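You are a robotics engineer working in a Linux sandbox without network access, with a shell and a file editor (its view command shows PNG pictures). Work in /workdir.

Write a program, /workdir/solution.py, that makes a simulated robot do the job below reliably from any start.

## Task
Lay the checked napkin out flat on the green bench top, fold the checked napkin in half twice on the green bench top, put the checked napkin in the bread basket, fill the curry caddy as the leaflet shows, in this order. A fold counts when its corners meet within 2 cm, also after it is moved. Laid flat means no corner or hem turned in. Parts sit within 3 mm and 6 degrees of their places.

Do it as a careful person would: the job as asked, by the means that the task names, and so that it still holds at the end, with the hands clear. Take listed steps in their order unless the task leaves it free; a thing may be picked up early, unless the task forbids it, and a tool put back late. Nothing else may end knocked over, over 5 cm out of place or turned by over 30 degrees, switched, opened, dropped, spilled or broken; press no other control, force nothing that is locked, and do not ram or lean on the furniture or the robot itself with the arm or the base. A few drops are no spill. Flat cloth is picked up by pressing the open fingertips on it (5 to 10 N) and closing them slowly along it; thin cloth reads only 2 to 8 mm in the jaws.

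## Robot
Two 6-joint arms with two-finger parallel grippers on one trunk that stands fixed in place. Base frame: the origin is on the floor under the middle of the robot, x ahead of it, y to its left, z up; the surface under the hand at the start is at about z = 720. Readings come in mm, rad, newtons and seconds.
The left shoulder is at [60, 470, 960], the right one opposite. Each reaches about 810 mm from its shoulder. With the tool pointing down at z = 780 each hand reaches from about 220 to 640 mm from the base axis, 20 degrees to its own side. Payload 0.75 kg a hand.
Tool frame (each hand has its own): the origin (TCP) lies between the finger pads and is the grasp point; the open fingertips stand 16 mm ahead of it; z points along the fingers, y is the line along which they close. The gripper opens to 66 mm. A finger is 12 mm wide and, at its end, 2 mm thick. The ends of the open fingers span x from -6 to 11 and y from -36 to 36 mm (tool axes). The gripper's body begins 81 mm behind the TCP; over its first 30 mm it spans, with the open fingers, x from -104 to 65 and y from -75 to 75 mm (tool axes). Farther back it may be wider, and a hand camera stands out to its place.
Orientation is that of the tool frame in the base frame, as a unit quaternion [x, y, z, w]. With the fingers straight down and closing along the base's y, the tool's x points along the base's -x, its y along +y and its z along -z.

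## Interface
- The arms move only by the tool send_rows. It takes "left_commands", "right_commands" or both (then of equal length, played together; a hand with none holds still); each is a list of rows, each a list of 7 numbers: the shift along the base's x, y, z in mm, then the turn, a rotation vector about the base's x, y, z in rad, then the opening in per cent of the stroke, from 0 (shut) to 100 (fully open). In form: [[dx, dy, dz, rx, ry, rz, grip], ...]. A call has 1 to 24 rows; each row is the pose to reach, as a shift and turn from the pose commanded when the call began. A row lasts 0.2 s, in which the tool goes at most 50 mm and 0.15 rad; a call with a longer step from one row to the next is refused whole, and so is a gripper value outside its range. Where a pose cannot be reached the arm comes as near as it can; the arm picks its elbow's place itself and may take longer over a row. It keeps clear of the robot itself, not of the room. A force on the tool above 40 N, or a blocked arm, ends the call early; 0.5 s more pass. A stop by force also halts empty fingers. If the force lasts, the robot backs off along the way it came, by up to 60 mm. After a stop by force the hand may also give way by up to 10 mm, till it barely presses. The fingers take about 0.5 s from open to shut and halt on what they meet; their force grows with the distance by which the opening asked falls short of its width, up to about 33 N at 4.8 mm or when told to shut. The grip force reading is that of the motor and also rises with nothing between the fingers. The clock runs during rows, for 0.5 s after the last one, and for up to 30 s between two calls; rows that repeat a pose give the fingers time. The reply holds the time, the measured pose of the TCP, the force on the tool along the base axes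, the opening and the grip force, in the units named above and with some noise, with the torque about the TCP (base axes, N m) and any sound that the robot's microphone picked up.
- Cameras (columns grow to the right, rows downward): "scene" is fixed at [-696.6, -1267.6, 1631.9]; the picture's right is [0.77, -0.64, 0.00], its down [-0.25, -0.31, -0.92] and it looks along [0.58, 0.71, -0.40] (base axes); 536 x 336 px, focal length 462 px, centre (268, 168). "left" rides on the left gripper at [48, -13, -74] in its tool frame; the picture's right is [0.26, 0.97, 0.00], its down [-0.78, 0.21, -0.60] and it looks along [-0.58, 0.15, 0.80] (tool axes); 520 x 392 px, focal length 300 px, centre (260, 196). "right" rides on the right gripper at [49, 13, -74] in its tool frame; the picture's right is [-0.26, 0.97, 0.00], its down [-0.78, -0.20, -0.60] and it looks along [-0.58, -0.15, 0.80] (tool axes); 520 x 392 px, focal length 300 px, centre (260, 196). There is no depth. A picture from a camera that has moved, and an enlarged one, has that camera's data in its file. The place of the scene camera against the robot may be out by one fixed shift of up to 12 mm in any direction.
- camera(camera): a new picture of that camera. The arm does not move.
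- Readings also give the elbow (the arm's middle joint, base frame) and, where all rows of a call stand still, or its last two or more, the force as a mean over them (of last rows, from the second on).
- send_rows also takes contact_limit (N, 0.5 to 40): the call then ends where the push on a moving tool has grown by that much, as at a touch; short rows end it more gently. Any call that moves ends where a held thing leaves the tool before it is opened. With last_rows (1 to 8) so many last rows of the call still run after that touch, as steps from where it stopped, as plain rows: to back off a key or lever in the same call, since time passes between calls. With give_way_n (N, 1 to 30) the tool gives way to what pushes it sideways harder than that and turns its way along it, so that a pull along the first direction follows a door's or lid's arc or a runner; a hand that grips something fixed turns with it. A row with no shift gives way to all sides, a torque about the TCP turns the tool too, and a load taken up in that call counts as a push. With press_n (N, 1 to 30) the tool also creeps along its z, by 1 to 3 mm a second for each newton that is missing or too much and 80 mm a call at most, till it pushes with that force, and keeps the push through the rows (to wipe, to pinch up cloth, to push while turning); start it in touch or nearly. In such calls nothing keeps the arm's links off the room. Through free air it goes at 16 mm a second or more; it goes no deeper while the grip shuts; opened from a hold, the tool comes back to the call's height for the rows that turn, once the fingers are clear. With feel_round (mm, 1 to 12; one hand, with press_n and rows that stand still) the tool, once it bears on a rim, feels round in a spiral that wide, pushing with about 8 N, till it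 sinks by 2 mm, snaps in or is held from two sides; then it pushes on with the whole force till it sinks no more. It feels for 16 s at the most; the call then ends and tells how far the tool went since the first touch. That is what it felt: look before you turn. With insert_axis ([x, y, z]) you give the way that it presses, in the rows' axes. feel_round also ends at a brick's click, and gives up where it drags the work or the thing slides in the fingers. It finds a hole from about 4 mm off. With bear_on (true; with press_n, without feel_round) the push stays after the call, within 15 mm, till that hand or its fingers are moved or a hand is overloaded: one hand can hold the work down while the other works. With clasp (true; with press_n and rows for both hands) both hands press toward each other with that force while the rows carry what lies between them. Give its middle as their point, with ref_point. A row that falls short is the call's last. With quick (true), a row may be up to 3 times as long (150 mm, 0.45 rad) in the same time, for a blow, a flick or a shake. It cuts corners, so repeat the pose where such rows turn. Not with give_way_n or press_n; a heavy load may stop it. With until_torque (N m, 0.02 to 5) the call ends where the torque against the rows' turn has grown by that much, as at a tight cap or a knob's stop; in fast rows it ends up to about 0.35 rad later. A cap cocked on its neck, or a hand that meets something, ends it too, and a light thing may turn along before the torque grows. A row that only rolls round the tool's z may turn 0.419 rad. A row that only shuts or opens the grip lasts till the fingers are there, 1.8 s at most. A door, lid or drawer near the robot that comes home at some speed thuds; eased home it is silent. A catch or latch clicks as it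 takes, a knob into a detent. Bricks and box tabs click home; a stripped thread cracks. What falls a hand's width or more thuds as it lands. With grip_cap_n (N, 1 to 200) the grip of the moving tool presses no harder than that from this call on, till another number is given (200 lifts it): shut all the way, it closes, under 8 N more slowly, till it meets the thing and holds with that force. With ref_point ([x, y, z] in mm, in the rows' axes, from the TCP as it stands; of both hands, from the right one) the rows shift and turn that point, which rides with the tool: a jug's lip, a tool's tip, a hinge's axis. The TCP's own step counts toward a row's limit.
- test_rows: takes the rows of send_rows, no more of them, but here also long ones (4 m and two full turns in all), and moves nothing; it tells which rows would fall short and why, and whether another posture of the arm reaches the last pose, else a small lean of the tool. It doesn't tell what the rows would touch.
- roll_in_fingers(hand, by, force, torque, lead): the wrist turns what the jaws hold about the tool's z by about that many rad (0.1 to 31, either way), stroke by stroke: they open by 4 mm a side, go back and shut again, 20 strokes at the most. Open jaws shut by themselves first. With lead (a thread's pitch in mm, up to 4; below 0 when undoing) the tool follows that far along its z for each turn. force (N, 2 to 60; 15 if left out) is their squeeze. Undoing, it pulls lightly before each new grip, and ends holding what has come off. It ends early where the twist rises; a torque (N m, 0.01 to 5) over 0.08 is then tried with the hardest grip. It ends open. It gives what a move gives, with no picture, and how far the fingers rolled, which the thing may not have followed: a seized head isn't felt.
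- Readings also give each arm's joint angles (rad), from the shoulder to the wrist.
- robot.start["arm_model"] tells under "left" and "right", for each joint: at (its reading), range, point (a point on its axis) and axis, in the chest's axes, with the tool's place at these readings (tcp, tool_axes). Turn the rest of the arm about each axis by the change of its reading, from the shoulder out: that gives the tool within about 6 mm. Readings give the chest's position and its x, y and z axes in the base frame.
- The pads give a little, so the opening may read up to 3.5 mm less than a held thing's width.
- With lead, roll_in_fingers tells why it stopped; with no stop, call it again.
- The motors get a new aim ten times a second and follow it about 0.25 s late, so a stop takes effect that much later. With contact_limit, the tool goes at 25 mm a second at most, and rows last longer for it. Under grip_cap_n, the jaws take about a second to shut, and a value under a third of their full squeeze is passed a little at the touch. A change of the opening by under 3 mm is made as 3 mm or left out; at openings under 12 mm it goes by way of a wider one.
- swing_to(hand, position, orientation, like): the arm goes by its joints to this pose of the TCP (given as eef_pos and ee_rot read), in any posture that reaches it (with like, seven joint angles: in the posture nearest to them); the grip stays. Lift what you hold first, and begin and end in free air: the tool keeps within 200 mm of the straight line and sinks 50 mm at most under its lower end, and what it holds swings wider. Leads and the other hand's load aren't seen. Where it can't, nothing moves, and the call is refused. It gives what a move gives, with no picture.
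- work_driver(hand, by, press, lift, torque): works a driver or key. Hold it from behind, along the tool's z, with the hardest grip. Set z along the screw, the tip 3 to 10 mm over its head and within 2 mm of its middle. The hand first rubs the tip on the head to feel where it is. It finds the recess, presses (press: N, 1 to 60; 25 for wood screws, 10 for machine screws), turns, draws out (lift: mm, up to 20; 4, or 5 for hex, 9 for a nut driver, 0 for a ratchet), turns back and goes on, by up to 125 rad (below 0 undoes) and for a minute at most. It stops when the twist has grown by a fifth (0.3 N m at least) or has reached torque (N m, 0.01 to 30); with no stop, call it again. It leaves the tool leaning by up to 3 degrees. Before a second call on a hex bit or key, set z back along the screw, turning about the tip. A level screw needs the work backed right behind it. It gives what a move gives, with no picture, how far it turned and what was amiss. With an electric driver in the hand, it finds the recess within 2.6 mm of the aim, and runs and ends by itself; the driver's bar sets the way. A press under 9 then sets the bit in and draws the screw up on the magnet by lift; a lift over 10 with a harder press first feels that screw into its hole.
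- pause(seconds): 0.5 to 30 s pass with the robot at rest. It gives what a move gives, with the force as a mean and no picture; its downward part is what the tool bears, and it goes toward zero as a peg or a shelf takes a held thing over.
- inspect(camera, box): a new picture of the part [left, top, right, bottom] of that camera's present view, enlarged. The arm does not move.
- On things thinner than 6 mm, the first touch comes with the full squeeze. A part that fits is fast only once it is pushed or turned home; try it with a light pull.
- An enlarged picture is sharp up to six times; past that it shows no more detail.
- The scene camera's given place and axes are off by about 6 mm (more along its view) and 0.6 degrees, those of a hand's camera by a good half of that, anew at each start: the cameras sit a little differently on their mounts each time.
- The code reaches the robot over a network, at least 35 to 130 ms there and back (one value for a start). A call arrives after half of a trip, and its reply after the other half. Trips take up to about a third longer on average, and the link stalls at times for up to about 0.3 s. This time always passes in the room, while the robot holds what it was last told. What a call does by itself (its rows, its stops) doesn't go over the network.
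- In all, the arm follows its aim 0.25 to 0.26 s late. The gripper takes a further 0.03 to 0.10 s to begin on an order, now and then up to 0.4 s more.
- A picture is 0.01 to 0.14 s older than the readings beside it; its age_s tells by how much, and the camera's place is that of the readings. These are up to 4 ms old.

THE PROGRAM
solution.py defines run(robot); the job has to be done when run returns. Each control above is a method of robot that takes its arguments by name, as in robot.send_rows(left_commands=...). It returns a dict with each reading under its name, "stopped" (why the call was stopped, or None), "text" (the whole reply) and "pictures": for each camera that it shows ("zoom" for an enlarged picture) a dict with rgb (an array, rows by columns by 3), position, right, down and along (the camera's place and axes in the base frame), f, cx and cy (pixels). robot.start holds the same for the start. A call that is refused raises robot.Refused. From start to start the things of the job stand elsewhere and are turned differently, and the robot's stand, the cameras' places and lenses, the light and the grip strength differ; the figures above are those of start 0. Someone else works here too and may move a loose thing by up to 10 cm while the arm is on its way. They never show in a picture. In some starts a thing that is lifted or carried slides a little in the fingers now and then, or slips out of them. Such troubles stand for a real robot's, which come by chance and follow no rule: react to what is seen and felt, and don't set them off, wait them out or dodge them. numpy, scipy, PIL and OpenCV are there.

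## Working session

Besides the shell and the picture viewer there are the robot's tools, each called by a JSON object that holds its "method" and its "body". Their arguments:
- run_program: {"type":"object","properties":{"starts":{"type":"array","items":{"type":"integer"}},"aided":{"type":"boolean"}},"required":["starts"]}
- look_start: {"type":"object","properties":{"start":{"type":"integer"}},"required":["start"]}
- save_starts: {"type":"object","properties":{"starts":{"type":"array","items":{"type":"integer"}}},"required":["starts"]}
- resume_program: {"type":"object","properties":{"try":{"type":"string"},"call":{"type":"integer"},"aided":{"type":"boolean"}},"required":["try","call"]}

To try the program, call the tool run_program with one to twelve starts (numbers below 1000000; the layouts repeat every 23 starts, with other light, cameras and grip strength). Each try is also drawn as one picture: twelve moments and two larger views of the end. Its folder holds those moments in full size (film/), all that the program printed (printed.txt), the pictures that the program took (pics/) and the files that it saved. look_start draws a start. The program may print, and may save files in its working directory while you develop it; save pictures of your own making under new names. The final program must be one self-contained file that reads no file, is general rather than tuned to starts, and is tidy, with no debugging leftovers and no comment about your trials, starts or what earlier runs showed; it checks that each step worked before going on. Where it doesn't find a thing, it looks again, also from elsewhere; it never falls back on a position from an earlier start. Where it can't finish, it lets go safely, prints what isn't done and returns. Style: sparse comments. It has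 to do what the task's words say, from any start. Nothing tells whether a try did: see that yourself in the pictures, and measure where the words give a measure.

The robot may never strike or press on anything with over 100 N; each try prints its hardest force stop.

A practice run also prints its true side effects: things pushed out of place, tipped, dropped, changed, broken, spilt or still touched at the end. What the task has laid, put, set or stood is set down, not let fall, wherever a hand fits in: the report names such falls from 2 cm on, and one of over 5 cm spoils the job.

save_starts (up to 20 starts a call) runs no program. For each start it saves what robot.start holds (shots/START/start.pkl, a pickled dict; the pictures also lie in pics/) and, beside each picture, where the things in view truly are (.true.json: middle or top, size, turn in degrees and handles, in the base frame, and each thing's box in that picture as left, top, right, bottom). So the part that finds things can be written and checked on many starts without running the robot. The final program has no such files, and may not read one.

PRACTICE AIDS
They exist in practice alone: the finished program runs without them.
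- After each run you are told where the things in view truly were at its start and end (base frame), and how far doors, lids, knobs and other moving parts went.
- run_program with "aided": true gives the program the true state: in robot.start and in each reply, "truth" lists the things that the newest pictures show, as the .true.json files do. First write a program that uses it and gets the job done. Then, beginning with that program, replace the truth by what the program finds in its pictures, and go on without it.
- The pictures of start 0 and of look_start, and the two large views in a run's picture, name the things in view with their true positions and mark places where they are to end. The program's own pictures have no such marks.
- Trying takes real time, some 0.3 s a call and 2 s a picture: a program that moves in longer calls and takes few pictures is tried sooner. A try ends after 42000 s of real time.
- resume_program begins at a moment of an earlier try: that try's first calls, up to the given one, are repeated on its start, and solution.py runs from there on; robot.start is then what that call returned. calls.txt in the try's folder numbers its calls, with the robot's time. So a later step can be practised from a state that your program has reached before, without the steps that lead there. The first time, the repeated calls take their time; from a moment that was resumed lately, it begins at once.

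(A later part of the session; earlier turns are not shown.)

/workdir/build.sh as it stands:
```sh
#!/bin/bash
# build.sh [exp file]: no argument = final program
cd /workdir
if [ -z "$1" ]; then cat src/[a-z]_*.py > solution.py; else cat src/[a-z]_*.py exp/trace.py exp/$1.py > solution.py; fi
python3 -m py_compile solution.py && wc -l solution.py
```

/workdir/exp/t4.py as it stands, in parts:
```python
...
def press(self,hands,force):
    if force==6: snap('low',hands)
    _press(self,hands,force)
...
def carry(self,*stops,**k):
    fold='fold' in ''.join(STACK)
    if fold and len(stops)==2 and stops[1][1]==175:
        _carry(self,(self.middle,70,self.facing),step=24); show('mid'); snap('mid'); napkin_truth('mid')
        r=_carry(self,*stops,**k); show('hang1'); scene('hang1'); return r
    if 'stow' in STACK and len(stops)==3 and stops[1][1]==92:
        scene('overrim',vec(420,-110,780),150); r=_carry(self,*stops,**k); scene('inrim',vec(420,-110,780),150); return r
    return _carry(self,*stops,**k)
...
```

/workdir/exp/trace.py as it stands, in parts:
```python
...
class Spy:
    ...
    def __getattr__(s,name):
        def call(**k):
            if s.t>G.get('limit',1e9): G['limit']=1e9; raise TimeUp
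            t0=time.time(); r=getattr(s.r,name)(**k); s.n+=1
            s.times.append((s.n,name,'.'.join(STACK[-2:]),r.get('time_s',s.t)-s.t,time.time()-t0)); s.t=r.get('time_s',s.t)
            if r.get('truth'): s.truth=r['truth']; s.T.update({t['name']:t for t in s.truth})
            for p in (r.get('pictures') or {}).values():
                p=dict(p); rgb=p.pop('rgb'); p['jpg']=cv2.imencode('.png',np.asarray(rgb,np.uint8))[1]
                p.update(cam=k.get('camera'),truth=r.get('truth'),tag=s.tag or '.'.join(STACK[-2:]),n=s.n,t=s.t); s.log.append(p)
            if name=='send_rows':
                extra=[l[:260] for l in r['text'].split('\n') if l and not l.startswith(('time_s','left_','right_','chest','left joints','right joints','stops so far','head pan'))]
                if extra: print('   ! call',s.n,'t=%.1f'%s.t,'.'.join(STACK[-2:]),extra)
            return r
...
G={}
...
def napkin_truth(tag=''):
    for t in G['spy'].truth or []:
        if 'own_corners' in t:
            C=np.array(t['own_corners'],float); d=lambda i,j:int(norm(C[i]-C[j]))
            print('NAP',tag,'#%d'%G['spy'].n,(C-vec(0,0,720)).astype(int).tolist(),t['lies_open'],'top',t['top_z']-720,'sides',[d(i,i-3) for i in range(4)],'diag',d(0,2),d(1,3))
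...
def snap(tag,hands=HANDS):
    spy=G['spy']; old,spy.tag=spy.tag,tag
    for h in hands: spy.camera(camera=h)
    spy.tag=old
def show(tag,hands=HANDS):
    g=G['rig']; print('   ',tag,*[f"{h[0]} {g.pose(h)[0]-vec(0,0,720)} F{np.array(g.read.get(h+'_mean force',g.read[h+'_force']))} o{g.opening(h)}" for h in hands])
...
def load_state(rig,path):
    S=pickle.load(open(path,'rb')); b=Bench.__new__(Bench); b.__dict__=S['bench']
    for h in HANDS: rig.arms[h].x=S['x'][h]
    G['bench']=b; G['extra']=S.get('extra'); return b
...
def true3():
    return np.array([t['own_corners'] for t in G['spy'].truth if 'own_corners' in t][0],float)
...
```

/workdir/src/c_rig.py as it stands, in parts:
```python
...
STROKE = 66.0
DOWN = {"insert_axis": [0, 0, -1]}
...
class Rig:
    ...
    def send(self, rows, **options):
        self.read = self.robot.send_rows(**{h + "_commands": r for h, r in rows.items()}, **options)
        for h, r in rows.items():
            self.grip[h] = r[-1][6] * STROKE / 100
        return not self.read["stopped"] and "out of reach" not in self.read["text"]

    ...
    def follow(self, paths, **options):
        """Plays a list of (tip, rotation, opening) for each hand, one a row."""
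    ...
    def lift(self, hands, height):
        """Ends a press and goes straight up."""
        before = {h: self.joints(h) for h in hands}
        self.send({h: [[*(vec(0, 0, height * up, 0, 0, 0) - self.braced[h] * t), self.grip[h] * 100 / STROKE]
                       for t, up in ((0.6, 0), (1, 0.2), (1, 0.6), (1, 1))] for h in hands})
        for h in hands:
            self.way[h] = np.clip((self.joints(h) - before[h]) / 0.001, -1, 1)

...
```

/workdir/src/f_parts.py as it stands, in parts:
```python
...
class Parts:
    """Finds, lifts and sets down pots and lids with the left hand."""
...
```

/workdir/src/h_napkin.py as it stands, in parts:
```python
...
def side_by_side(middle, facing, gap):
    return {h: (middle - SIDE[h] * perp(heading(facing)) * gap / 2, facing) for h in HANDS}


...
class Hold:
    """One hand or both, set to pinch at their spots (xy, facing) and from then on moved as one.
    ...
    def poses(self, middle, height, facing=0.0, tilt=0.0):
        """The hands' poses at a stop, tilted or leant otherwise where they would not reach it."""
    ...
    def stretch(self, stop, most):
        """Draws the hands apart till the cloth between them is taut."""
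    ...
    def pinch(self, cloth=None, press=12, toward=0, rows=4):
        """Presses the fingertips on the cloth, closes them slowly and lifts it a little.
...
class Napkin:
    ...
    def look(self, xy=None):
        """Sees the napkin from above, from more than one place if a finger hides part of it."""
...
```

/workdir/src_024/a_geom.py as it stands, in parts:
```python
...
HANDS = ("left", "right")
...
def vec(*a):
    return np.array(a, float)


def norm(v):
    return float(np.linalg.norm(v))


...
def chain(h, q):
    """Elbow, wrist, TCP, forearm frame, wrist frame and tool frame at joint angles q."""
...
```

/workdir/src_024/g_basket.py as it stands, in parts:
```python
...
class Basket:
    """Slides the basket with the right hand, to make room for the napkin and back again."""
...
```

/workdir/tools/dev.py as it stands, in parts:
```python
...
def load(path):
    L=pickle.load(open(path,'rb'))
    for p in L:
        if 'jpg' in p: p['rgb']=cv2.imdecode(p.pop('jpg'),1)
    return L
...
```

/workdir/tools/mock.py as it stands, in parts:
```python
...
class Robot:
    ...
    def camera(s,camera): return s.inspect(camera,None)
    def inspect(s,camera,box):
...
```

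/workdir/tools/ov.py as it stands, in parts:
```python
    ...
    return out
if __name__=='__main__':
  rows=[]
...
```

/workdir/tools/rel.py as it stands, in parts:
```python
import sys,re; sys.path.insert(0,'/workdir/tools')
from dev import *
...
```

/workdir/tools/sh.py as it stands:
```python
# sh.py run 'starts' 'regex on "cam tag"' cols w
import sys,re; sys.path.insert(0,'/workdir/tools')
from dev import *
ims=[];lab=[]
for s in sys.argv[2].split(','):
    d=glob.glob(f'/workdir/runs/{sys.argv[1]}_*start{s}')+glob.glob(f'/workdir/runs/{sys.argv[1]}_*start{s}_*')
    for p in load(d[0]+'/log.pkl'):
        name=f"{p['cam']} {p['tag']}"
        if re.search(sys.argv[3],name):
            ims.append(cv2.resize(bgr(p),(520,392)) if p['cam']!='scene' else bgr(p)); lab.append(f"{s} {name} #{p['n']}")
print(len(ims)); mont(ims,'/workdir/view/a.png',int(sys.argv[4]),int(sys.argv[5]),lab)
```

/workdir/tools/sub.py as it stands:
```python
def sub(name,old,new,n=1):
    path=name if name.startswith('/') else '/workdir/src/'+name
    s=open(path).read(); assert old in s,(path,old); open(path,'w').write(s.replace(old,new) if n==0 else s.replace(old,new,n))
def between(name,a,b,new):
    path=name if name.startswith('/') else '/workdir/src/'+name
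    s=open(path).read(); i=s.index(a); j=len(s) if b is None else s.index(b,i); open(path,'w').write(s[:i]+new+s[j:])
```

View /workdir/view/a.png

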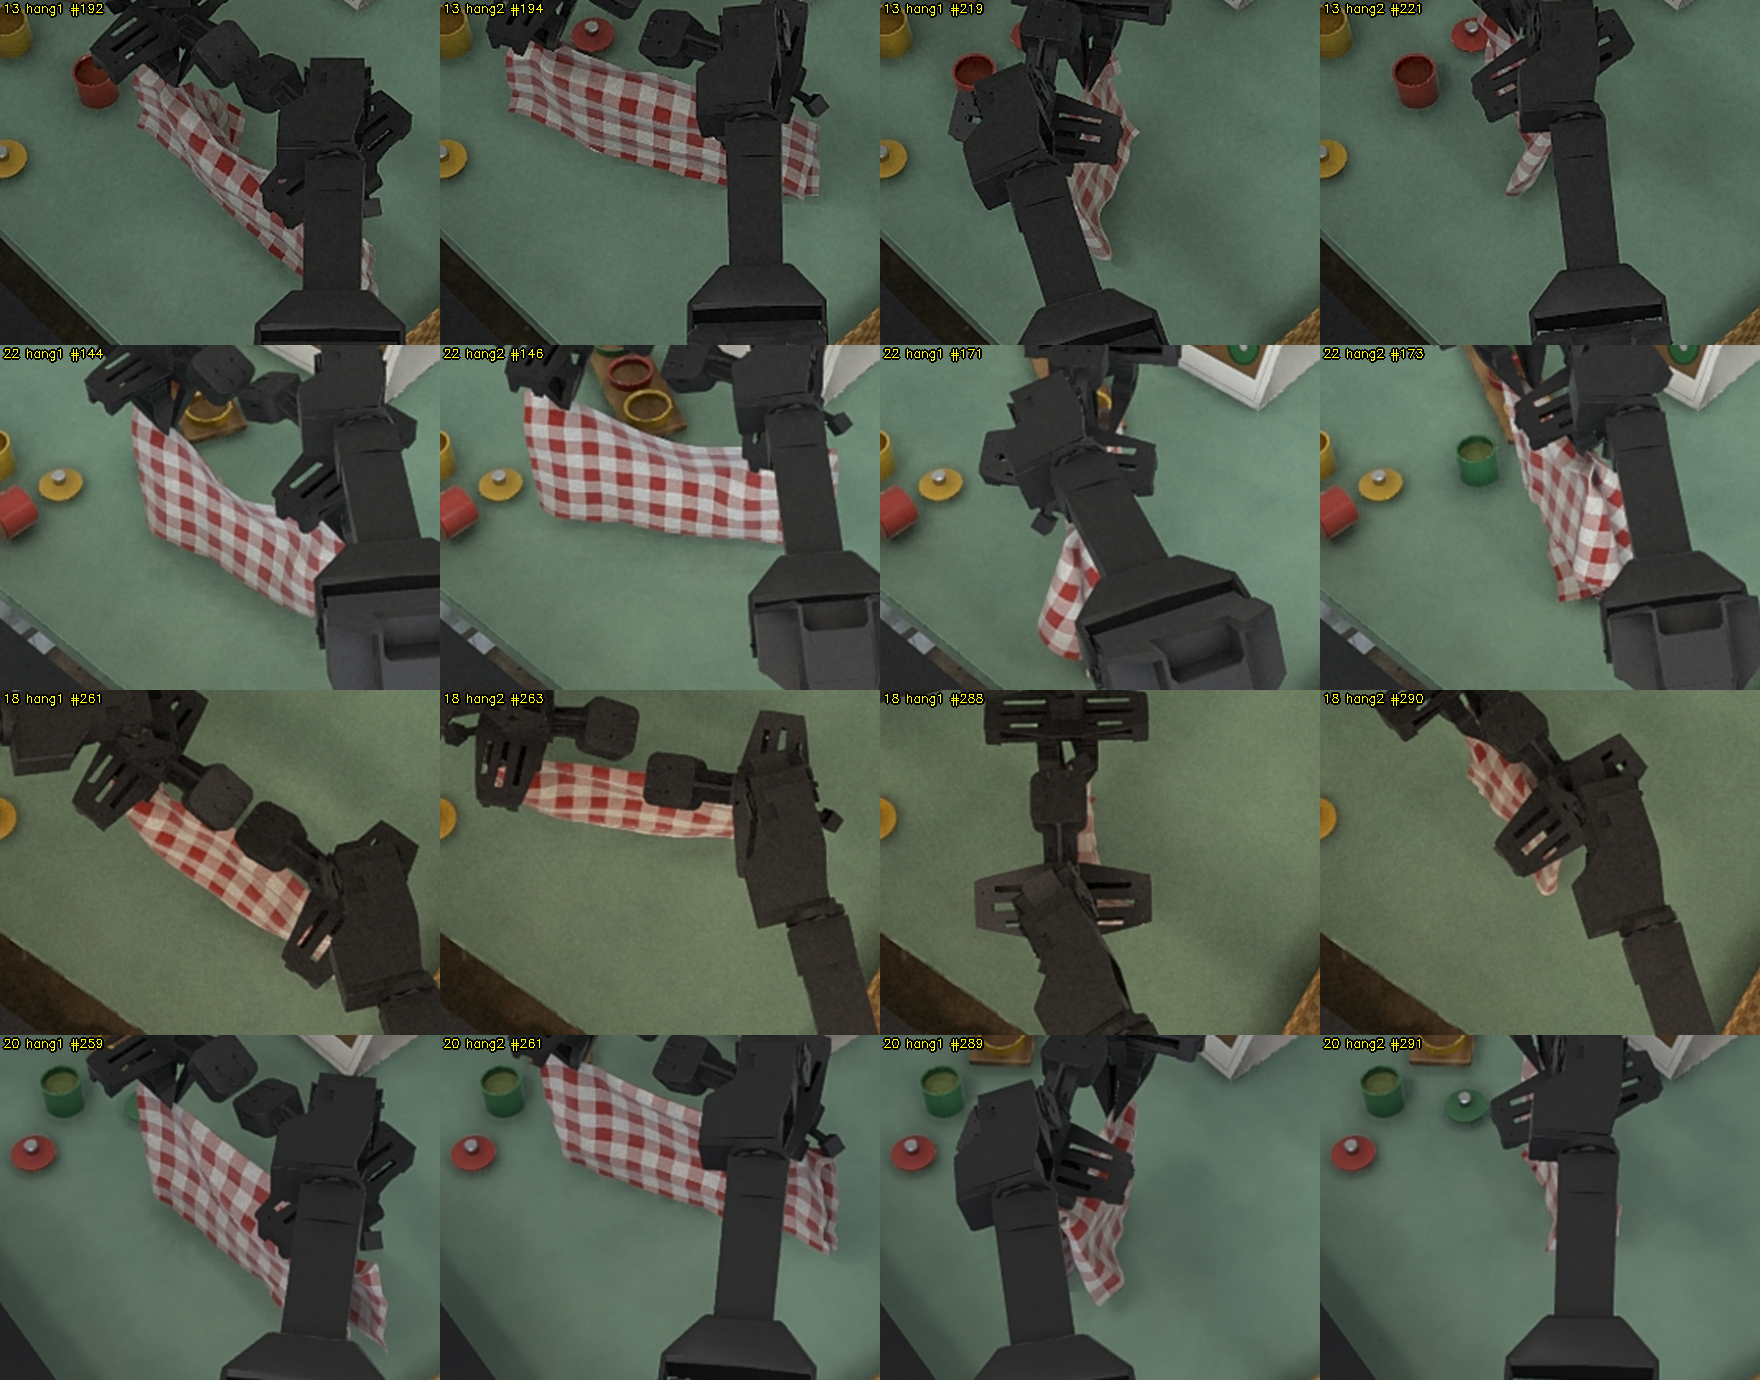

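```bash
cd /workdir
python3 - <<'E'
import pickle
L=pickle.load(open('/workdir/runs/029_start22/log.pkl','rb')); last=None
for p in L:
    for t in p['truth'] or []:
        if t['name'].startswith('red curry'):
            c=t['centre']
            if c!=last: print(p['n'],p['tag'],c)
            last=c
E
sed -n 1,50p runs/029_start22/log.txt | grep -v "vs truth\|spot #" | cut -c1-170 | head -32
```

```text
1  [378.0, 242.0, 741.0]
41 move_aside.pick [330.0, 251.0, 741.0]
44 pick.search [280.0, 260.0, 741.0]
61 move_aside.pick [358.0, 323.0, 741.0]
75 make_room.look [307.0, 312.0, 744.0]
survey t=12 9 244.0 [415.  15.] [ 432.5 -267.7    0.5]
 look #20-23 t=20 () -> Cloth(0.26)
NAP look #23 [[348, 107, 1], [389, 1, 1], [487, -31, 1], [532, 152, 26]] 0.26 top 62.0 sides [113, 103, 190, 191] diag 195 209
     seen [[343, 109], [339, -9], [477, -31], [535, 155]] box [190. 206.] gaps [52.6 22.7 49.1  5.7]
 find #23-25 t=23 () -> [ 432.4 -267.3    0.5]
  find #25-27 t=24 () -> [ 432.2 -267.6    0.5]
  find #33-36 t=38 () -> [ 426.5 -315.2    0. ]
 slide #25-36 t=38 ([ 432.4 -314.9   -0. ] Cloth(0.26)) -> None
    search #41-44 t=47 ((pot red)) -> None
   pick #37-52 t=55 ((pot red)) -> (0 [  0.7  -0.  -25.3])
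   ! call 54 t=57.0 park.set_down ['stopped in row 2 (left hand): the held thing left the tool; the commanded pose is now the measured one']
    set_down #53-58 t=62 ((pot red) [300.6 283.6 736.7] M) -> None
   park #52-58 t=62 ((pot red) 0 [  0.7  -0.  -25.3]) -> True
  move_aside #37-58 t=62 ((pot red)) -> None
   pick #58-67 t=70 ((lid yellow)) -> (0 [0.9 0.  5.5])
    set_down #68-73 t=78 ((lid yellow) [384.8 319.6 734. ] M) -> None
   park #67-73 t=78 ((lid yellow) 0 [0.9 0.  5.5]) -> True
  move_aside #58-73 t=78 ((lid yellow)) -> None
  look #73-76 t=81 () -> Cloth(0.26)
NAP look #76 [[348, 107, 1], [389, 1, 1], [487, -31, 1], [532, 152, 26]] 0.26 top 62.0 sides [113, 103, 190, 191] diag 195 209
     seen [[339, -9], [479, -31], [535, 153], [345, 109]] box [190. 206.] gaps [22.7 49.1  7.1 53.2]
 make_room #36-76 t=81 (Cloth(0.26)) -> Cloth(0.26)
    touch l [495.2 135.6   3.8] F[ 3.3 -3.  10.7] o59.6 r [453.4   3.8   7. ] F[3.5 6.  8.1] o58.9
     spots {left:([494.7 131.4] -0.08) right:([453.3   2.6] -0.80)} leans {left:0.50 right:0.50} floor {left:-0.27 right:2.43}
    up l [494.  137.4  34.9] F[ 4.1 -2.4 -1.8] o2.1 r [452.7   1.4  37. ] F[ 2.2  2.3 -3.6] o2.1
NAP up #85 [[331, 101, 1], [394, -5, 1], [511, -46, 21], [509, 156, 16]] 0.24 top 67.0 sides [123, 125, 202, 186] diag 233 198
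   ! call 88 t=105.4 spread.stretch ["stopped in row 9 (right hand): the force on the tool changed by as much as was asked; the commanded pose now lies on the row's line,
     gap 182
NAP hang #89 [[341, 131, 75], [294, -64, 65], [387, -159, 303], [348, 121, 319]] 0.12 top 363.0 sides [200, 272, 283, 244] diag 371 318
     VARIANT {'tilt': 0.45, 'back': 6} way 1.0
    touch l [503.9 106.5   3.1] F[ 4.5 -3.5  6.9] o2.1 r [504.1 -76.1   5.3] F[1.3 2.3 5. ] o2.1
 spread #76-97 t=118 (_ 1.00) -> None
```

```bash
cd /workdir && cat > exp/t7.py <<'E'
def watch(tag,n):
    spy=G['spy']; spy.tag=tag; t0=spy.t
    for i in range(n):
        spy.inspect(camera='scene',box=G['box']); C=true3()-vec(0,0,720); low=C[np.argsort(C[:,2])[:2]]; low=low[np.argsort(-low[:,1])]
        print(tag,'%.2f'%(spy.t-t0),low.astype(int).tolist(),np.array(spy.last['left_eef_pos']) if 'left_eef_pos' in spy.last else '')
    spy.tag=''
def rows(hold,stops):
    P=[hold.poses(*s) for s in stops]; return hold.rig.follow({h:[(*p[h],0) for p in P] for h in HANDS},quick=True)
def body(rig):
    bench=load_state(rig,'/workdir/runs/019_start8/state.pkl')
    parts=Parts(rig,bench); basket=Basket(rig,bench); nap=Napkin(rig,bench,parts,basket)
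    G['scene']=p=G['spy'].camera(camera='scene')['pictures']['scene']
    X=vec(450,30,880)-p['position']; z=X@p['along']; u=p['cx']+p['f']*(X@p['right'])/z; v=p['cy']+p['f']*(X@p['down'])/z; k=p['f']*280/z
    G['box']=[int(x) for x in (max(0,u-k*1.33),max(0,v-k),min(536,u+k*1.33),min(336,v+k))]
    hold=Hold(rig,side_by_side(vec(301,35),0,270)); hold.pinch(); Y=30
    hang=vec(350,Y)
    hold.carry(*[(hold.middle + (hang - hold.middle) * t, z, 0) for t, z in ((0.12, 85), (0.35, 150), (0.7, 240), (0.9, 300), (1, 330))], step=36)
    hold.stretch((hang,330),330)
    rows(hold,[(vec(x,Y),330) for x in (450,550)]); show('a'); watch('fwd',12)
    rows(hold,[(vec(x,Y),330) for x in (450,350)]); show('b'); watch('back',8)
    rows(hold,[(vec(x,Y),z,0,t) for x,z,t in ((450,335,0),(560,335,0),(540,260,0),(490,150,-.1),(450,90,-.25))]); show('c'); watch('laid',2); snap('laid')
    end=vec(322,Y)
    hold.carry(*[(end+vec(d,0),z,0,-t) for d,z,t in ((100,62,.5),(55,30,.6),(25,13,.55),(0,4,0))],step=18); snap('low'); napkin_truth('low'); show('low')
    rig.press(HANDS,6); ahead=vec(-1,0)
    steps = [(w / 2 + 15 * t, w) for w, t in ((14, 0), (26, 0.1), (38, 0.2), (48, 0.4), (48, 0.7), (48, 1))]
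    rig.send({h: [[*(ahead * d), 0, 0, 0, 0, w * 100 / STROKE] for d, w in steps] for h in HANDS}, press_n=6, **DOWN)
    rig.lift(HANDS, 95); nap.look()
E
sed -i 's/r=getattr(s.r,name)(\*\*k); s.n+=1/r=getattr(s.r,name)(**k); s.n+=1; s.last=r/' exp/trace.py
./build.sh t7 && FLAT=1 python3 tools/mock.py 8 2>&1 | tail -5; tail -n 8 /tmp/mock_start8/log.txt | cut -c1-200
```

```text
1737 solution.py
mock time 28.400000000000002
laid 0.00 [[269, -121, 1], [590, -128, 1]] 
NAP low #43 [[590, -128, 1], [269, -121, 1], [270, 207, 1], [584, 189, 1]] 0.28 top 64.0 sides [321, 328, 314, 317] diag 463 441
    low l [324.7 195.7  11.4] F[0 0 0] o2.0 r [ 324.7 -135.5    7.5] F[0 0 0] o2.0
    touch l [321.6 199.    2.4] F[0 0 0] o2.0 r [ 321.6 -139.5   -1.6] F[0 0 0] o2.0
 look #46-50 t=28 () -> Cloth(0.99)
NAP look #50 [[590, -128, 1], [269, -121, 1], [270, 207, 1], [584, 189, 1]] 0.28 top 64.0 sides [321, 328, 314, 317] diag 463 441
     seen [[257, 195], [265, -133], [593, -125], [585, 203]] box [332. 332.] gaps [4.3 4.3 4.3 4.3]
END t=28 real 2
```

{"method": "resume_program", "body": {"try": "014_start8", "call": 37, "aided": true}}

```text
start 8: the program ran to its end; ended at 102 s after 49 calls; force stops 0; side effects: none; picture: runs/030_start8/film.png
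truly, at the start (base frame, mm): checked napkin middle [462.0, 57.0, 739.0], its own corners [[354.0, 78.0, 721.0], [396.0, -33.0, 725.0], [544.0, -14.0, 721.0], [531.0, 199.0, 721.0]], 28% lying open; green bench top top [590.0, 63.0, 720.0], turned -90.0 degrees; roti basket top [385.0, -232.0, 724.0], turned -89.0 degrees; curry caddy middle [571.0, 323.0, 732.0], turned 23.0 degrees; yellow dhal pot middle [394.0, 492.0, 741.0], turned 61.0 degrees; red curry pot middle [409.0, 266.0, 741.0], turned -93.0 degrees; red pot lid middle [306.0, 451.0, 732.0], turned 118.0 degrees; green chutney pot middle [590.0, 476.0, 741.0], turned -163.0 degrees; green pot lid middle [320.0, 309.0, 732.0], turned 76.0 degrees; bread basket middle [385.0, -232.0, 737.0], turned -89.0 degrees
truly, at the end (base frame, mm): checked napkin middle [414.0, 40.0, 722.0], its own corners [[521.0, -108.0, 721.0], [252.0, -129.0, 721.0], [247.0, 203.0, 723.0], [573.0, 209.0, 728.0]], 95% lying open; green bench top top [590.0, 63.0, 720.0], turned -90.0 degrees; roti basket top [385.0, -242.0, 724.0], turned -92.0 degrees; curry caddy middle [571.0, 323.0, 732.0], turned 23.0 degrees; yellow dhal pot middle [394.0, 492.0, 741.0], turned 61.0 degrees; yellow pot lid middle [327.0, 216.0, 732.0], turned -111.0 degrees; red curry pot middle [409.0, 266.0, 741.0], turned -93.0 degrees; red pot lid middle [306.0, 451.0, 732.0], turned 118.0 degrees; green chutney pot middle [590.0, 476.0, 741.0], turned -163.0 degrees; green pot lid middle [320.0, 309.0, 732.0], turned 76.0 degrees; bread basket middle [385.0, -242.0, 737.0], turned -92.0 degrees
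```

```bash
cd /workdir; cat runs/030_start8/log.txt | cut -c1-200; python3 tools/sh.py 030 8 'fwd|laid|low|look' 6 300
```

```text
    touch l [305.  168.2   3. ] F[ 0.4 -1.5  8.3] o59.6 r [301.4 -97.2   1.2] F[ 0.4 -0.2  8.8] o59.6
     spots {left:([301. 170.] 0) right:([ 301. -100.] 0)} leans {left:-0.00 right:-0.00} floor {left:1.90 right:0.15}
    up l [303.4 169.3  40.2] F[ 1.6 -3.  -2.3] o2.0 r [301.  -98.8  37.5] F[ 2.   3.4 -2.7] o1.8
NAP up #9 [[564, -124, 6], [282, -123, 21], [287, 207, 29], [545, 200, 19]] 0.8 top 57.0 sides [282, 330, 258, 324] diag 432 416
     gap 267
NAP hang #12 [[354, -95, 42], [333, -131, 313], [336, 203, 321], [380, 181, 90]] 0.12 top 349.0 sides [274, 334, 236, 281] diag 408 386
    a l [545.5 164.2 328.5] F[-5.9  4.6 -3.3] o2.0 r [ 548.7 -106.8  329.9] F[0.8 1.1 1.6] o1.8
fwd 0.00 [[678, 160, 121], [648, -103, 63]] 
fwd 0.00 [[650, 157, 106], [657, -101, 66]] 
fwd 0.00 [[554, 189, 86], [584, -101, 45]] 
fwd 0.00 [[482, 208, 101], [501, -99, 51]] 
fwd 0.00 [[490, 216, 102], [479, -101, 57]] 
fwd 0.00 [[576, 198, 90], [528, -101, 46]] 
fwd 0.00 [[627, 157, 97], [581, -101, 45]] 
fwd 0.00 [[631, 153, 99], [605, -100, 49]] 
fwd 0.00 [[586, 188, 88], [574, -101, 45]] 
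fwd 0.00 [[528, 205, 91], [527, -100, 46]] 
fwd 0.00 [[527, 207, 92], [520, -101, 47]] 
fwd 0.00 [[569, 195, 88], [546, -101, 44]] 
    b l [352.6 157.4 336.8] F[ 3.4 -4.   2.7] o2.0 r [ 353.8 -100.4  329.2] F[4.  5.  1.8] o1.8
back 0.00 [[306, 199, 100], [272, -94, 52]] 
back 0.00 [[392, 187, 97], [306, -89, 46]] 
back 0.00 [[435, 146, 103], [376, -98, 42]] 
back 0.00 [[437, 133, 108], [411, -95, 49]] 
back 0.00 [[376, 180, 92], [372, -97, 42]] 
back 0.00 [[323, 196, 96], [327, -96, 42]] 
back 0.00 [[320, 191, 96], [312, -96, 43]] 
back 0.00 [[366, 173, 91], [319, -95, 43]] 
    c l [445.  170.6  93.3] F[ 0.5 -0.9  0.9] o2.0 r [ 445.2 -104.   101. ] F[1.2 1.7 0.2] o1.8
laid 0.00 [[646, 205, 8], [558, -99, 1]] 
laid 0.00 [[646, 205, 8], [558, -99, 1]] 
NAP low #42 [[540, -107, 1], [307, -129, 1], [299, 186, 17], [583, 215, 8]] 0.84 top 22.0 sides [234, 315, 285, 324] diag 379 441
    low l [322.8 168.3   5.2] F[ 3.6 -3.7 -2.4] o2.0 r [ 327.8 -105.4    8.2] F[4.1 2.4 7.6] o1.8
    touch l [325.2 167.9   3.3] F[-0.7  1.4 12.5] o2.0 r [ 325.9 -106.9    8.2] F[3.1 4.2 8. ] o1.8
 look #45-49 t=101 () -> Cloth(0.98)
NAP look #49 [[521, -108, 1], [252, -129, 1], [247, 203, 3], [573, 209, 8]] 0.95 top 22.0 sides [269, 332, 326, 321] diag 414 466
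     seen [[251, 203], [259, -127], [557, -117], [579, 211]] box [335.  338.8] gaps [ 4.2  8.5 36.5  6.1]
END t=101 real 376
20
```

View /workdir/view/a.png

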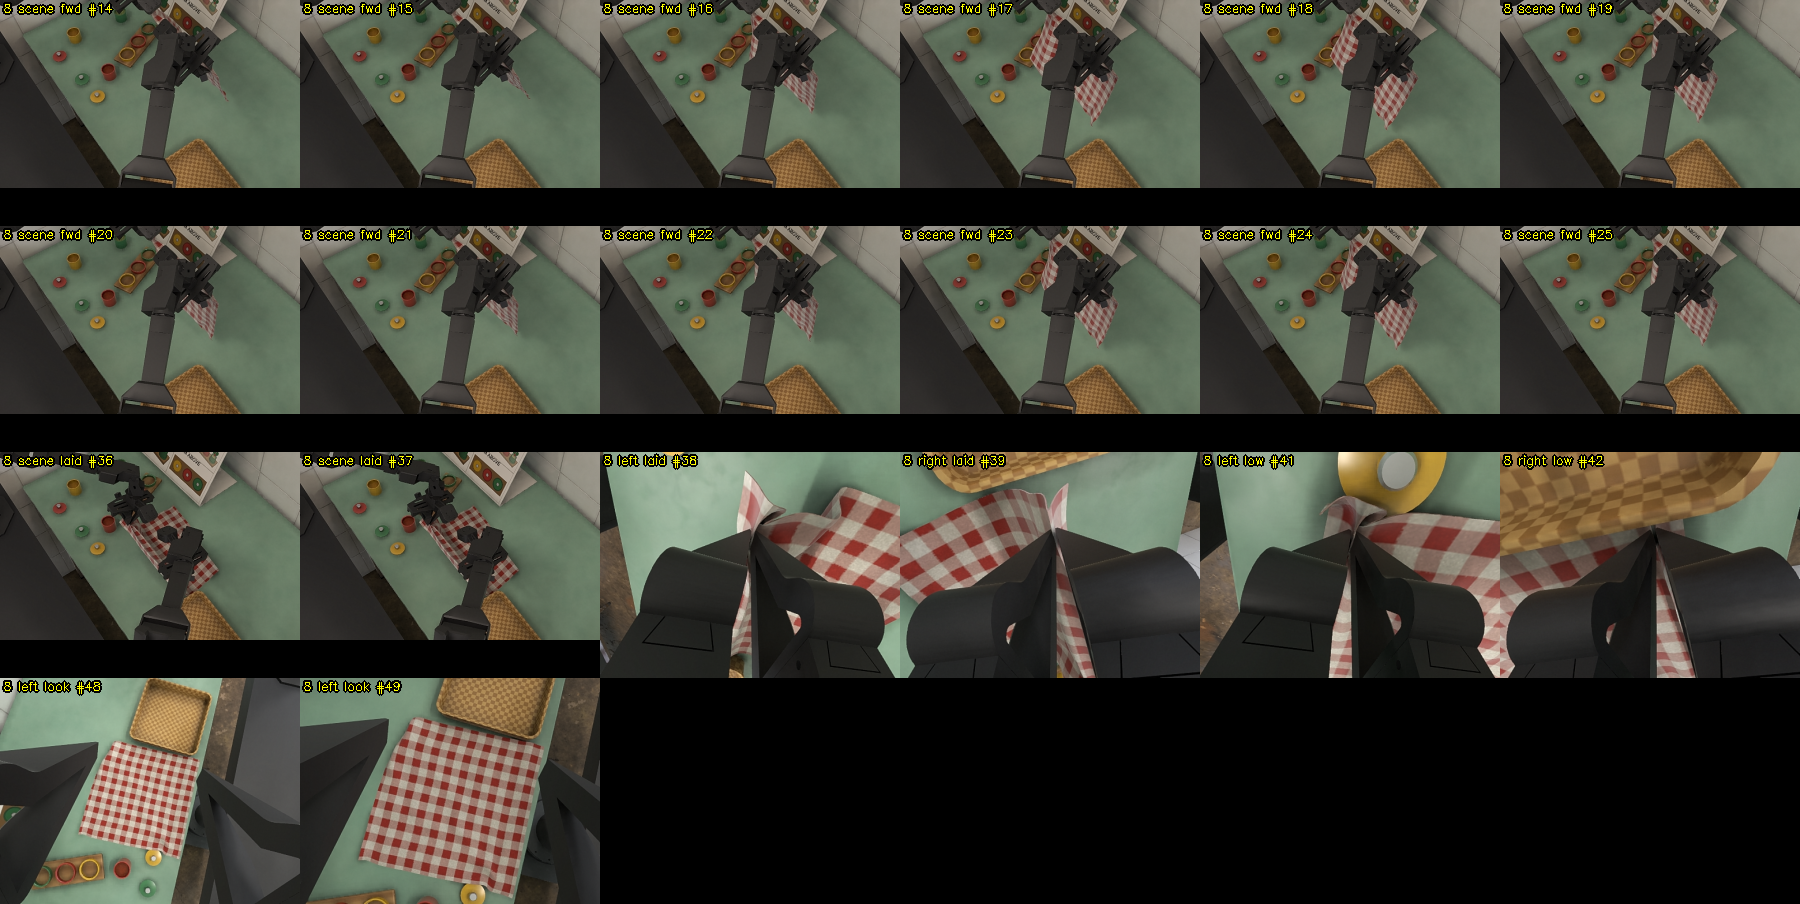

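```bash
cd /workdir
cat > tools/chain.py <<'E'
# 2D chain: x = outward (trailing) direction. rows: (B,R,2) incl. start pose
import numpy as np
def sim(rows,L,n,lag,c=1.45,mu=.3,T=None,dt=.0005,record=False):
    B,R,_=rows.shape; l=(L/n)[None]; T=T or (R-1)*.2+.55
    X=np.repeat(rows[None,:,0,0],n+1,0).astype(float); Z=rows[None,:,0,1]-l*np.arange(n+1)[:,None]; U=np.zeros_like(X); W=np.zeros_like(X)
    f1=rows[:,0].astype(float).copy(); f2=f1.copy(); first=np.full(B,np.nan); first2=first.copy(); worst=np.full(B,9.); tt=first.copy(); rec=[]; far=np.full(B,-1e9)
    w=np.ones((n+1,1)); w[0]=0; w[-1]=2
    for k in range(int(T/dt)):
        t=k*dt/.2; i=min(int(t),R-2); s=min(t-i,1); cmd=rows[:,i]*(1-s)+rows[:,i+1]*s
        f1+=(cmd-f1)*(dt/lag)[:,None]; f2+=(f1-f2)*(dt/lag)[:,None]
        U*=1-c*dt; W=W*(1-c*dt)-9810*dt; x=X+U*dt; z=Z+W*dt; x[0]=f2[:,0]; z[0]=f2[:,1]
        for o in (0,1):
            a,b=slice(o,n,2),slice(o+1,n+1,2); dx=x[b]-x[a]; dz=z[b]-z[a]; d=np.sqrt(dx*dx+dz*dz); e=(d-l)/d/(w[a]+w[b]); dx*=e; dz*=e
            x[a]+=dx*w[a]; z[a]+=dz*w[a]; x[b]-=dx*w[b]; z[b]-=dz*w[b]
        pen=np.maximum(-z,0); z+=pen; x-=np.clip(x-X,-mu*pen,mu*pen)
        U=(x-X)/dt; W=(z-Z)/dt; X,Z=x,z
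        if k%4==0:
            ang=np.arctan2(X[-1]-X[-2],Z[-2]-Z[-1]); hit=np.isnan(first)&(Z.min(0)<.01); first[hit]=ang[hit]; first2[hit]=np.arctan2(X[-1]-X[-4],Z[-4]-Z[-1])[hit]; tt[hit]=k*dt; far=np.maximum(far,X.max(0))
        if record and k%int(.05/dt)==0: rec.append((X.copy(),Z.copy()))
    back=np.maximum(X[:-1]-X[1:],0).sum(0)
    return dict(first=first,first3=first2,t=tt,tip=X[-1],hand=f2,back=back,far=far,rec=rec,slack=L-(np.hypot(X[-1]-X[0],Z[0])))
def draw(r,j,path,x0=150):
    import cv2
    im=np.full((400,700,3),255,np.uint8); cv2.line(im,(0,380),(700,380),(0,128,0))
    for k,(X,Z) in enumerate(r['rec']):
        col=tuple(int(v) for v in cv2.applyColorMap(np.uint8([[k*255//len(r['rec'])]]),cv2.COLORMAP_JET)[0,0])
        cv2.polylines(im,[np.c_[X[:,j]-x0,380-Z[:,j]].astype(np.int32)],False,col,1,cv2.LINE_AA)
    return im
E
cat > /tmp/c.py <<'E'
import sys,time; sys.path.insert(0,'/workdir/tools')
from chain import *
np.set_printoptions(precision=2,suppress=True,linewidth=200)
lag=np.array([.02,.05,.08,.11])
rows=np.array([[(350,330),(450,330),(550,330)]]*4,float); t=time.time()
r=sim(rows,np.full(4,288.),14,lag,T=2.7,record=True); print(time.time()-t)
for j in range(4): print(lag[j],np.array([X[-1,j] for X,Z in r['rec']][10::2]).astype(int))
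rows=np.array([[(350,330),(450,335),(560,335),(540,260),(490,150),(450,95)]]*8,float)
r=sim(rows,np.repeat([288.,240],4),14,np.tile(lag,2),record=True); print({k:v for k,v in r.items() if k not in('rec','hand')})
E
python3 /tmp/c.py
```

```text
0.5745863914489746
0.02 [568 649 699 676 582 505 459 441 482 546 605 635 607 576 535 496 494 513 547 580 586 584]
0.05 [492 599 669 688 632 553 486 451 468 509 571 618 616 595 557 517 500 503 529 563 579 585]
0.08 [444 542 624 669 648 589 524 474 470 494 540 592 608 601 574 537 513 506 519 547 568 580]
0.11 [415 497 577 636 640 605 553 502 483 492 524 568 594 596 581 552 527 514 518 538 558 571]
{'first': array([ 2.68,  1.81,  0.09,  0.09, -2.06,  1.4 ,  0.88,  0.6 ]), 'first3': array([1.6 , 1.25, 0.29, 0.22, 0.77, 1.07, 0.83, 0.65]), 't': array([0.76, 0.79, 0.71, 0.73, 0.8 , 0.85, 0.88, 0.9 ]), 'tip': array([599.74, 639.76, 605.37, 603.76, 524.94, 567.54, 571.47, 572.  ]), 'back': array([30.03, 10.36, 28.3 , 26.68, 45.06, 20.83, 17.53, 17.3 ]), 'far': array([712.17, 699.27, 670.18, 650.21, 699.96, 687.95, 668.  , 643.35]), 'slack': array([110.66,  75.78, 105.9 , 107.26, 119.  ,  88.87,  85.77,  85.16])}
```

```bash
cd /workdir && cat > tools/optfling.py <<'E'
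import sys,time,itertools; sys.path.insert(0,'/workdir/tools')
from chain import *
import cv2
np.set_printoptions(precision=2,suppress=True,linewidth=200)
def evaluate(C,Ls,n,record=False):
    V=np.array(list(itertools.product(Ls,(.06,.08,.105)))); B=len(C)
    r=sim(np.repeat(C,len(V),0),np.tile(V[:,0],B),n,np.tile(V[:,1],B),record=record)
    g=lambda k:np.nan_to_num(r[k],nan=-1).reshape(B,-1)
    f,f3=g('first'),g('first3')
    s=np.minimum(np.minimum(f,f3),1.0)-np.maximum(f-1.7,0)-g('back')/15
    return s.min(1)+.3*s.mean(1),r
def optimise(init,Ls,n,xmax,zmax,vmax,gens=14,B=70):
    rng=np.random.default_rng(1); m=np.array(init,float); sd=np.full(m.shape,22.); sd[-1]=0
    for g in range(gens):
        C=m+sd*rng.normal(size=(B,*m.shape)); C[0]=m; C[...,0]=np.clip(C[...,0],init[-1][0]-130,xmax); C[...,1]=np.minimum(C[...,1],zmax)
        s,r=evaluate(C,Ls,n); step=np.linalg.norm(np.diff(C,axis=1),axis=2)
        s-=np.maximum(step-vmax,0).sum(1)/30+np.maximum(Ls[-1]+25-C[:,0,1],0)/10+(np.diff(C[:,-4:,0],axis=1).clip(0)).sum(1)/30
        top=C[np.argsort(-s)[:10]]; m=top.mean(0); sd=.6*sd+.4*top.std(0)*1.15
    m=m.round(); s,r=evaluate(m[None],Ls,n,True); print(m.astype(int).tolist(),s); [print(k,r[k]) for k in ('first','first3','back','far','slack')]
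    return np.hstack([draw(r,j,None,250)[:,:470] for j in (1,7)])
if __name__=='__main__':
    a=optimise([(350,335),(450,340),(560,345),(560,330),(510,220),(470,110),(422,62)],(238,268,292),13,560,350,135)
    b=optimise([(380,190),(470,195),(480,180),(440,110),(400,60),(370,42)],(125,145,160),7,485,215,110)
    cv2.imwrite('/workdir/view/a.png',np.hstack([a,b]))
E
time python3 tools/optfling.py
```

```text
[[329, 338], [433, 323], [558, 327], [547, 293], [540, 168], [499, 60], [422, 62]] [0.82]
first [1.03 0.77 0.57 1.52 1.14 0.87 1.7  1.35 0.94]
first3 [0.93 0.76 0.6  1.13 0.93 0.75 1.19 0.98 0.72]
back [0. 0. 0. 0. 0. 0. 0. 0. 0.]
far [702.68 686.89 662.88 713.22 696.8  674.4  720.74 708.8  691.28]
slack [27.24 22.89 33.09 30.7  21.35 27.96 29.1  22.9  28.37]
[[350, 203], [446, 204], [484, 159], [439, 70], [388, 30], [370, 42]] [0.46]
first [0.51 0.69 0.7  0.34 0.37 0.37 0.79 0.56 0.37]
first3 [0.65 0.65 0.57 0.56 0.52 0.45 0.59 0.43 0.32]
back [0. 0. 0. 0. 0. 0. 0. 0. 0.]
far [534.95 523.94 510.96 542.7  545.25 535.19 563.38 551.98 536.38]
slack [17.13 16.14 15.18 23.24 20.59 17.28 22.92 19.33 17.35]
real	0m28.041s
user	0m27.935s
sys	0m0.156s
```

View /workdir/view/a.png

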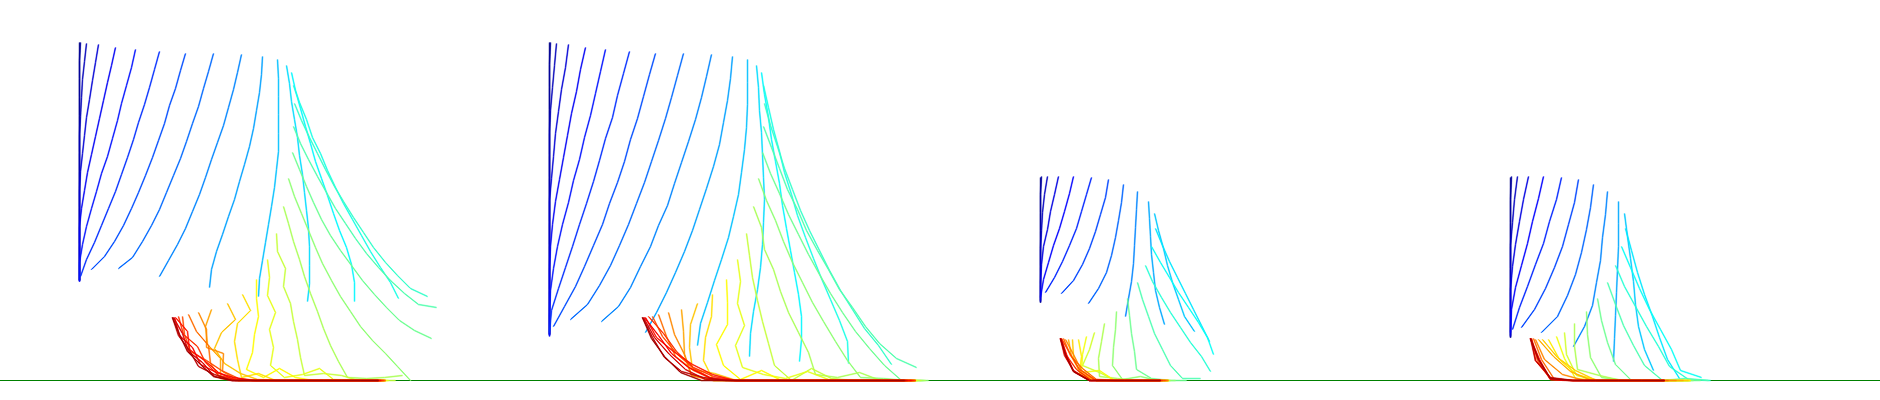

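```bash
cd /workdir && python3 - <<'E'
import sys; sys.path.insert(0,'tools')
from sub import *
sub('/workdir/tools/chain.py',"far=np.maximum(far,X.max(0))","far=np.maximum(far,X.max(0)); dx=X[-1]-X[0]; worst=np.where(np.isnan(first),worst,np.minimum(worst,(dx+Z[0]-L)-.22*np.minimum(dx,Z[0])))")
sub('/workdir/tools/chain.py',"back=back,","back=back,worst=worst,")
sub('/workdir/tools/optfling.py',"-g('back')/15","-g('back')/15+np.minimum(g('worst'),0)/25")
sub('/workdir/tools/optfling.py',"'back','far','slack')","'worst','far')")
between('/workdir/tools/optfling.py',"    a=optimise(",None,'''    a=optimise([(330,338),(433,335),(560,340),(555,305),(505,200),(455,110),(422,62)],(238,268,292),13,565,350,140,24)
    b=optimise([(440,195),(370,195),(470,200),(485,175),(430,100),(395,60),(370,42)],(125,145,160),7,485,215,120,24,120)
    c=optimise([(350,200),(470,204),(485,170),(430,95),(395,60),(370,42)],(125,145,160),7,485,215,135,24,120)
    cv2.imwrite('/workdir/view/a.png',np.hstack([a,b[:,470:],c[:,470:]]))
''')
E
time python3 tools/optfling.py
```

```text
[[321, 343], [439, 322], [565, 347], [564, 282], [564, 144], [453, 69], [422, 62]] [0.58]
first [1.37 0.92 0.7  1.6  1.3  0.95 1.19 0.74 0.42]
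first3 [1.05 0.83 0.66 1.13 0.95 0.75 0.98 0.7  0.45]
worst [ 0.66 -3.19 -7.66  6.9   4.01 -1.41  9.    9.   -1.77]
far [718.47 702.15 677.83 728.79 712.91 694.81 742.6  728.95 710.99]
[[376, 207], [335, 151], [453, 158], [483, 177], [479, 59], [372, 44], [370, 42]] [0.57]
first [0.62 0.8  0.69 0.48 0.46 0.41 0.97 0.79 0.55]
first3 [0.82 0.75 0.59 0.71 0.6  0.48 0.84 0.66 0.42]
worst [-3.36 -0.65 -3.27  2.28  6.58  6.01  0.97  6.37  9.  ]
far [572.79 554.65 534.03 586.81 575.2  559.06 595.87 582.48 563.  ]
[[341, 195], [472, 202], [483, 139], [463, 35], [395, 75], [370, 42]] [0.55]
first [0.68 0.49 0.46 1.3  0.95 0.67 1.65 1.18 0.68]
first3 [0.75 0.61 0.52 0.99 0.79 0.59 1.1  0.81 0.47]
worst [-3.42 -2.36 -2.36 -8.09 -2.86  0.3   2.3  -1.82 -0.97]
far [564.44 549.86 533.22 574.15 565.58 550.35 584.15 575.34 560.68]
real	1m26.775s
user	1m26.495s
sys	0m0.332s
```

View /workdir/view/a.png

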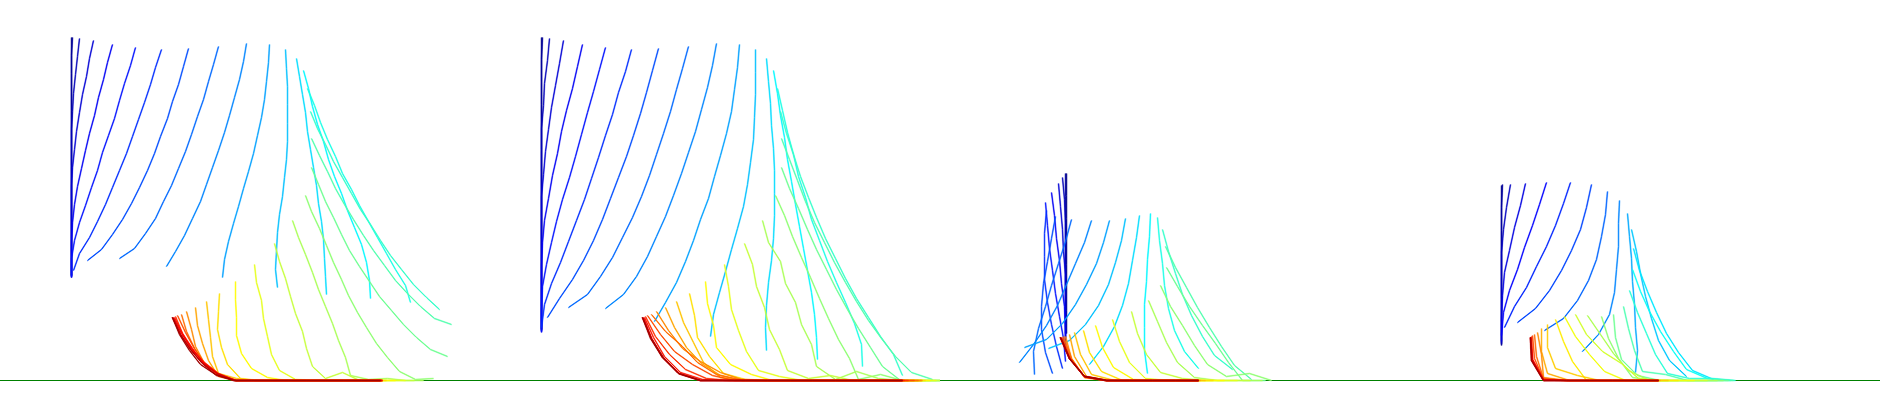

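```bash
cd /workdir && cat > /tmp/c.py <<'E'
import sys; sys.path.insert(0,'/workdir/tools')
from optfling import *
def ev(rows,Ls,n):
    s,r=evaluate(np.array([rows],float),Ls,n); print(rows,s); [print('  ',k,r[k]) for k in ('first','worst')]
S=(238,268,292); F=(125,145,160)
ev([(325,340),(440,335),(562,345),(560,290),(535,160),(460,85),(422,66)],S,13)
ev([(322,340),(440,330),(565,345),(565,280),(540,145),(450,78),(410,62)],S,13)
ev([(322,345),(445,335),(565,350),(555,275),(520,145),(440,80),(410,62)],S,13)
ev([(345,197),(470,203),(485,150),(450,68),(395,58)],F,7)
ev([(340,197),(472,203),(485,145),(440,62),(380,55)],F,7)
ev([(335,192),(475,198),(480,135),(420,60),(372,52)],F,7)
ev([(320,195),(465,200),(485,140),(430,62),(372,52)],F,7)
E
python3 /tmp/c.py
```

```text
[(325, 340), (440, 335), (562, 345), (560, 290), (535, 160), (460, 85), (422, 66)] [-0.45]
   first [0.92 0.72 0.58 1.49 1.09 0.82 1.57 1.18 0.81]
   worst [-23.2  -24.82 -23.82 -13.6  -14.01 -13.54  -6.4   -6.43  -8.27]
[(322, 340), (440, 330), (565, 345), (565, 280), (540, 145), (450, 78), (410, 62)] [0.13]
   first [1.1  0.83 0.63 1.57 1.22 0.9  1.4  0.84 0.42]
   worst [-14.48 -14.46 -16.5   -5.92  -6.42  -6.75   2.45   1.35  -0.49]
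[(322, 345), (445, 335), (565, 350), (555, 275), (520, 145), (440, 80), (410, 62)] [-0.68]
   first [1.13 0.83 0.62 1.57 1.25 0.95 1.53 1.06 0.63]
   worst [-23.97 -23.24 -24.63 -14.5  -14.12 -14.16  -5.4   -5.39  -7.19]
[(345, 197), (470, 203), (485, 150), (450, 68), (395, 58)] [-0.23]
   first [0.18 0.4  0.54 0.59 0.5  0.47 1.12 0.9  0.67]
   worst [-12.26 -14.75 -12.74  -7.78  -6.73  -5.59  -1.14  -0.95  -0.95]
[(340, 197), (472, 203), (485, 145), (440, 62), (380, 55)] [-0.12]
   first [0.15 0.41 0.58 0.64 0.56 0.51 1.18 0.94 0.72]
   worst [ -9.   -14.66 -14.28  -8.59  -6.73  -5.76  -0.11  -1.37   0.13]
[(335, 192), (475, 198), (480, 135), (420, 60), (372, 52)] [-0.5]
   first [0.13 0.44 0.58 0.75 0.62 0.56 1.25 1.04 0.84]
   worst [-16.45 -21.72 -18.94 -14.69 -13.76 -11.12  -5.9   -5.18  -4.57]
[(320, 195), (465, 200), (485, 140), (430, 62), (372, 52)] [-2.75]
   first [0.08 0.56 0.73 0.51 0.49 0.54 1.06 0.92 0.75]
   worst [-40.61 -19.17 -16.79 -10.45  -9.04  -9.1   -5.03  -4.17  -3.28]
```

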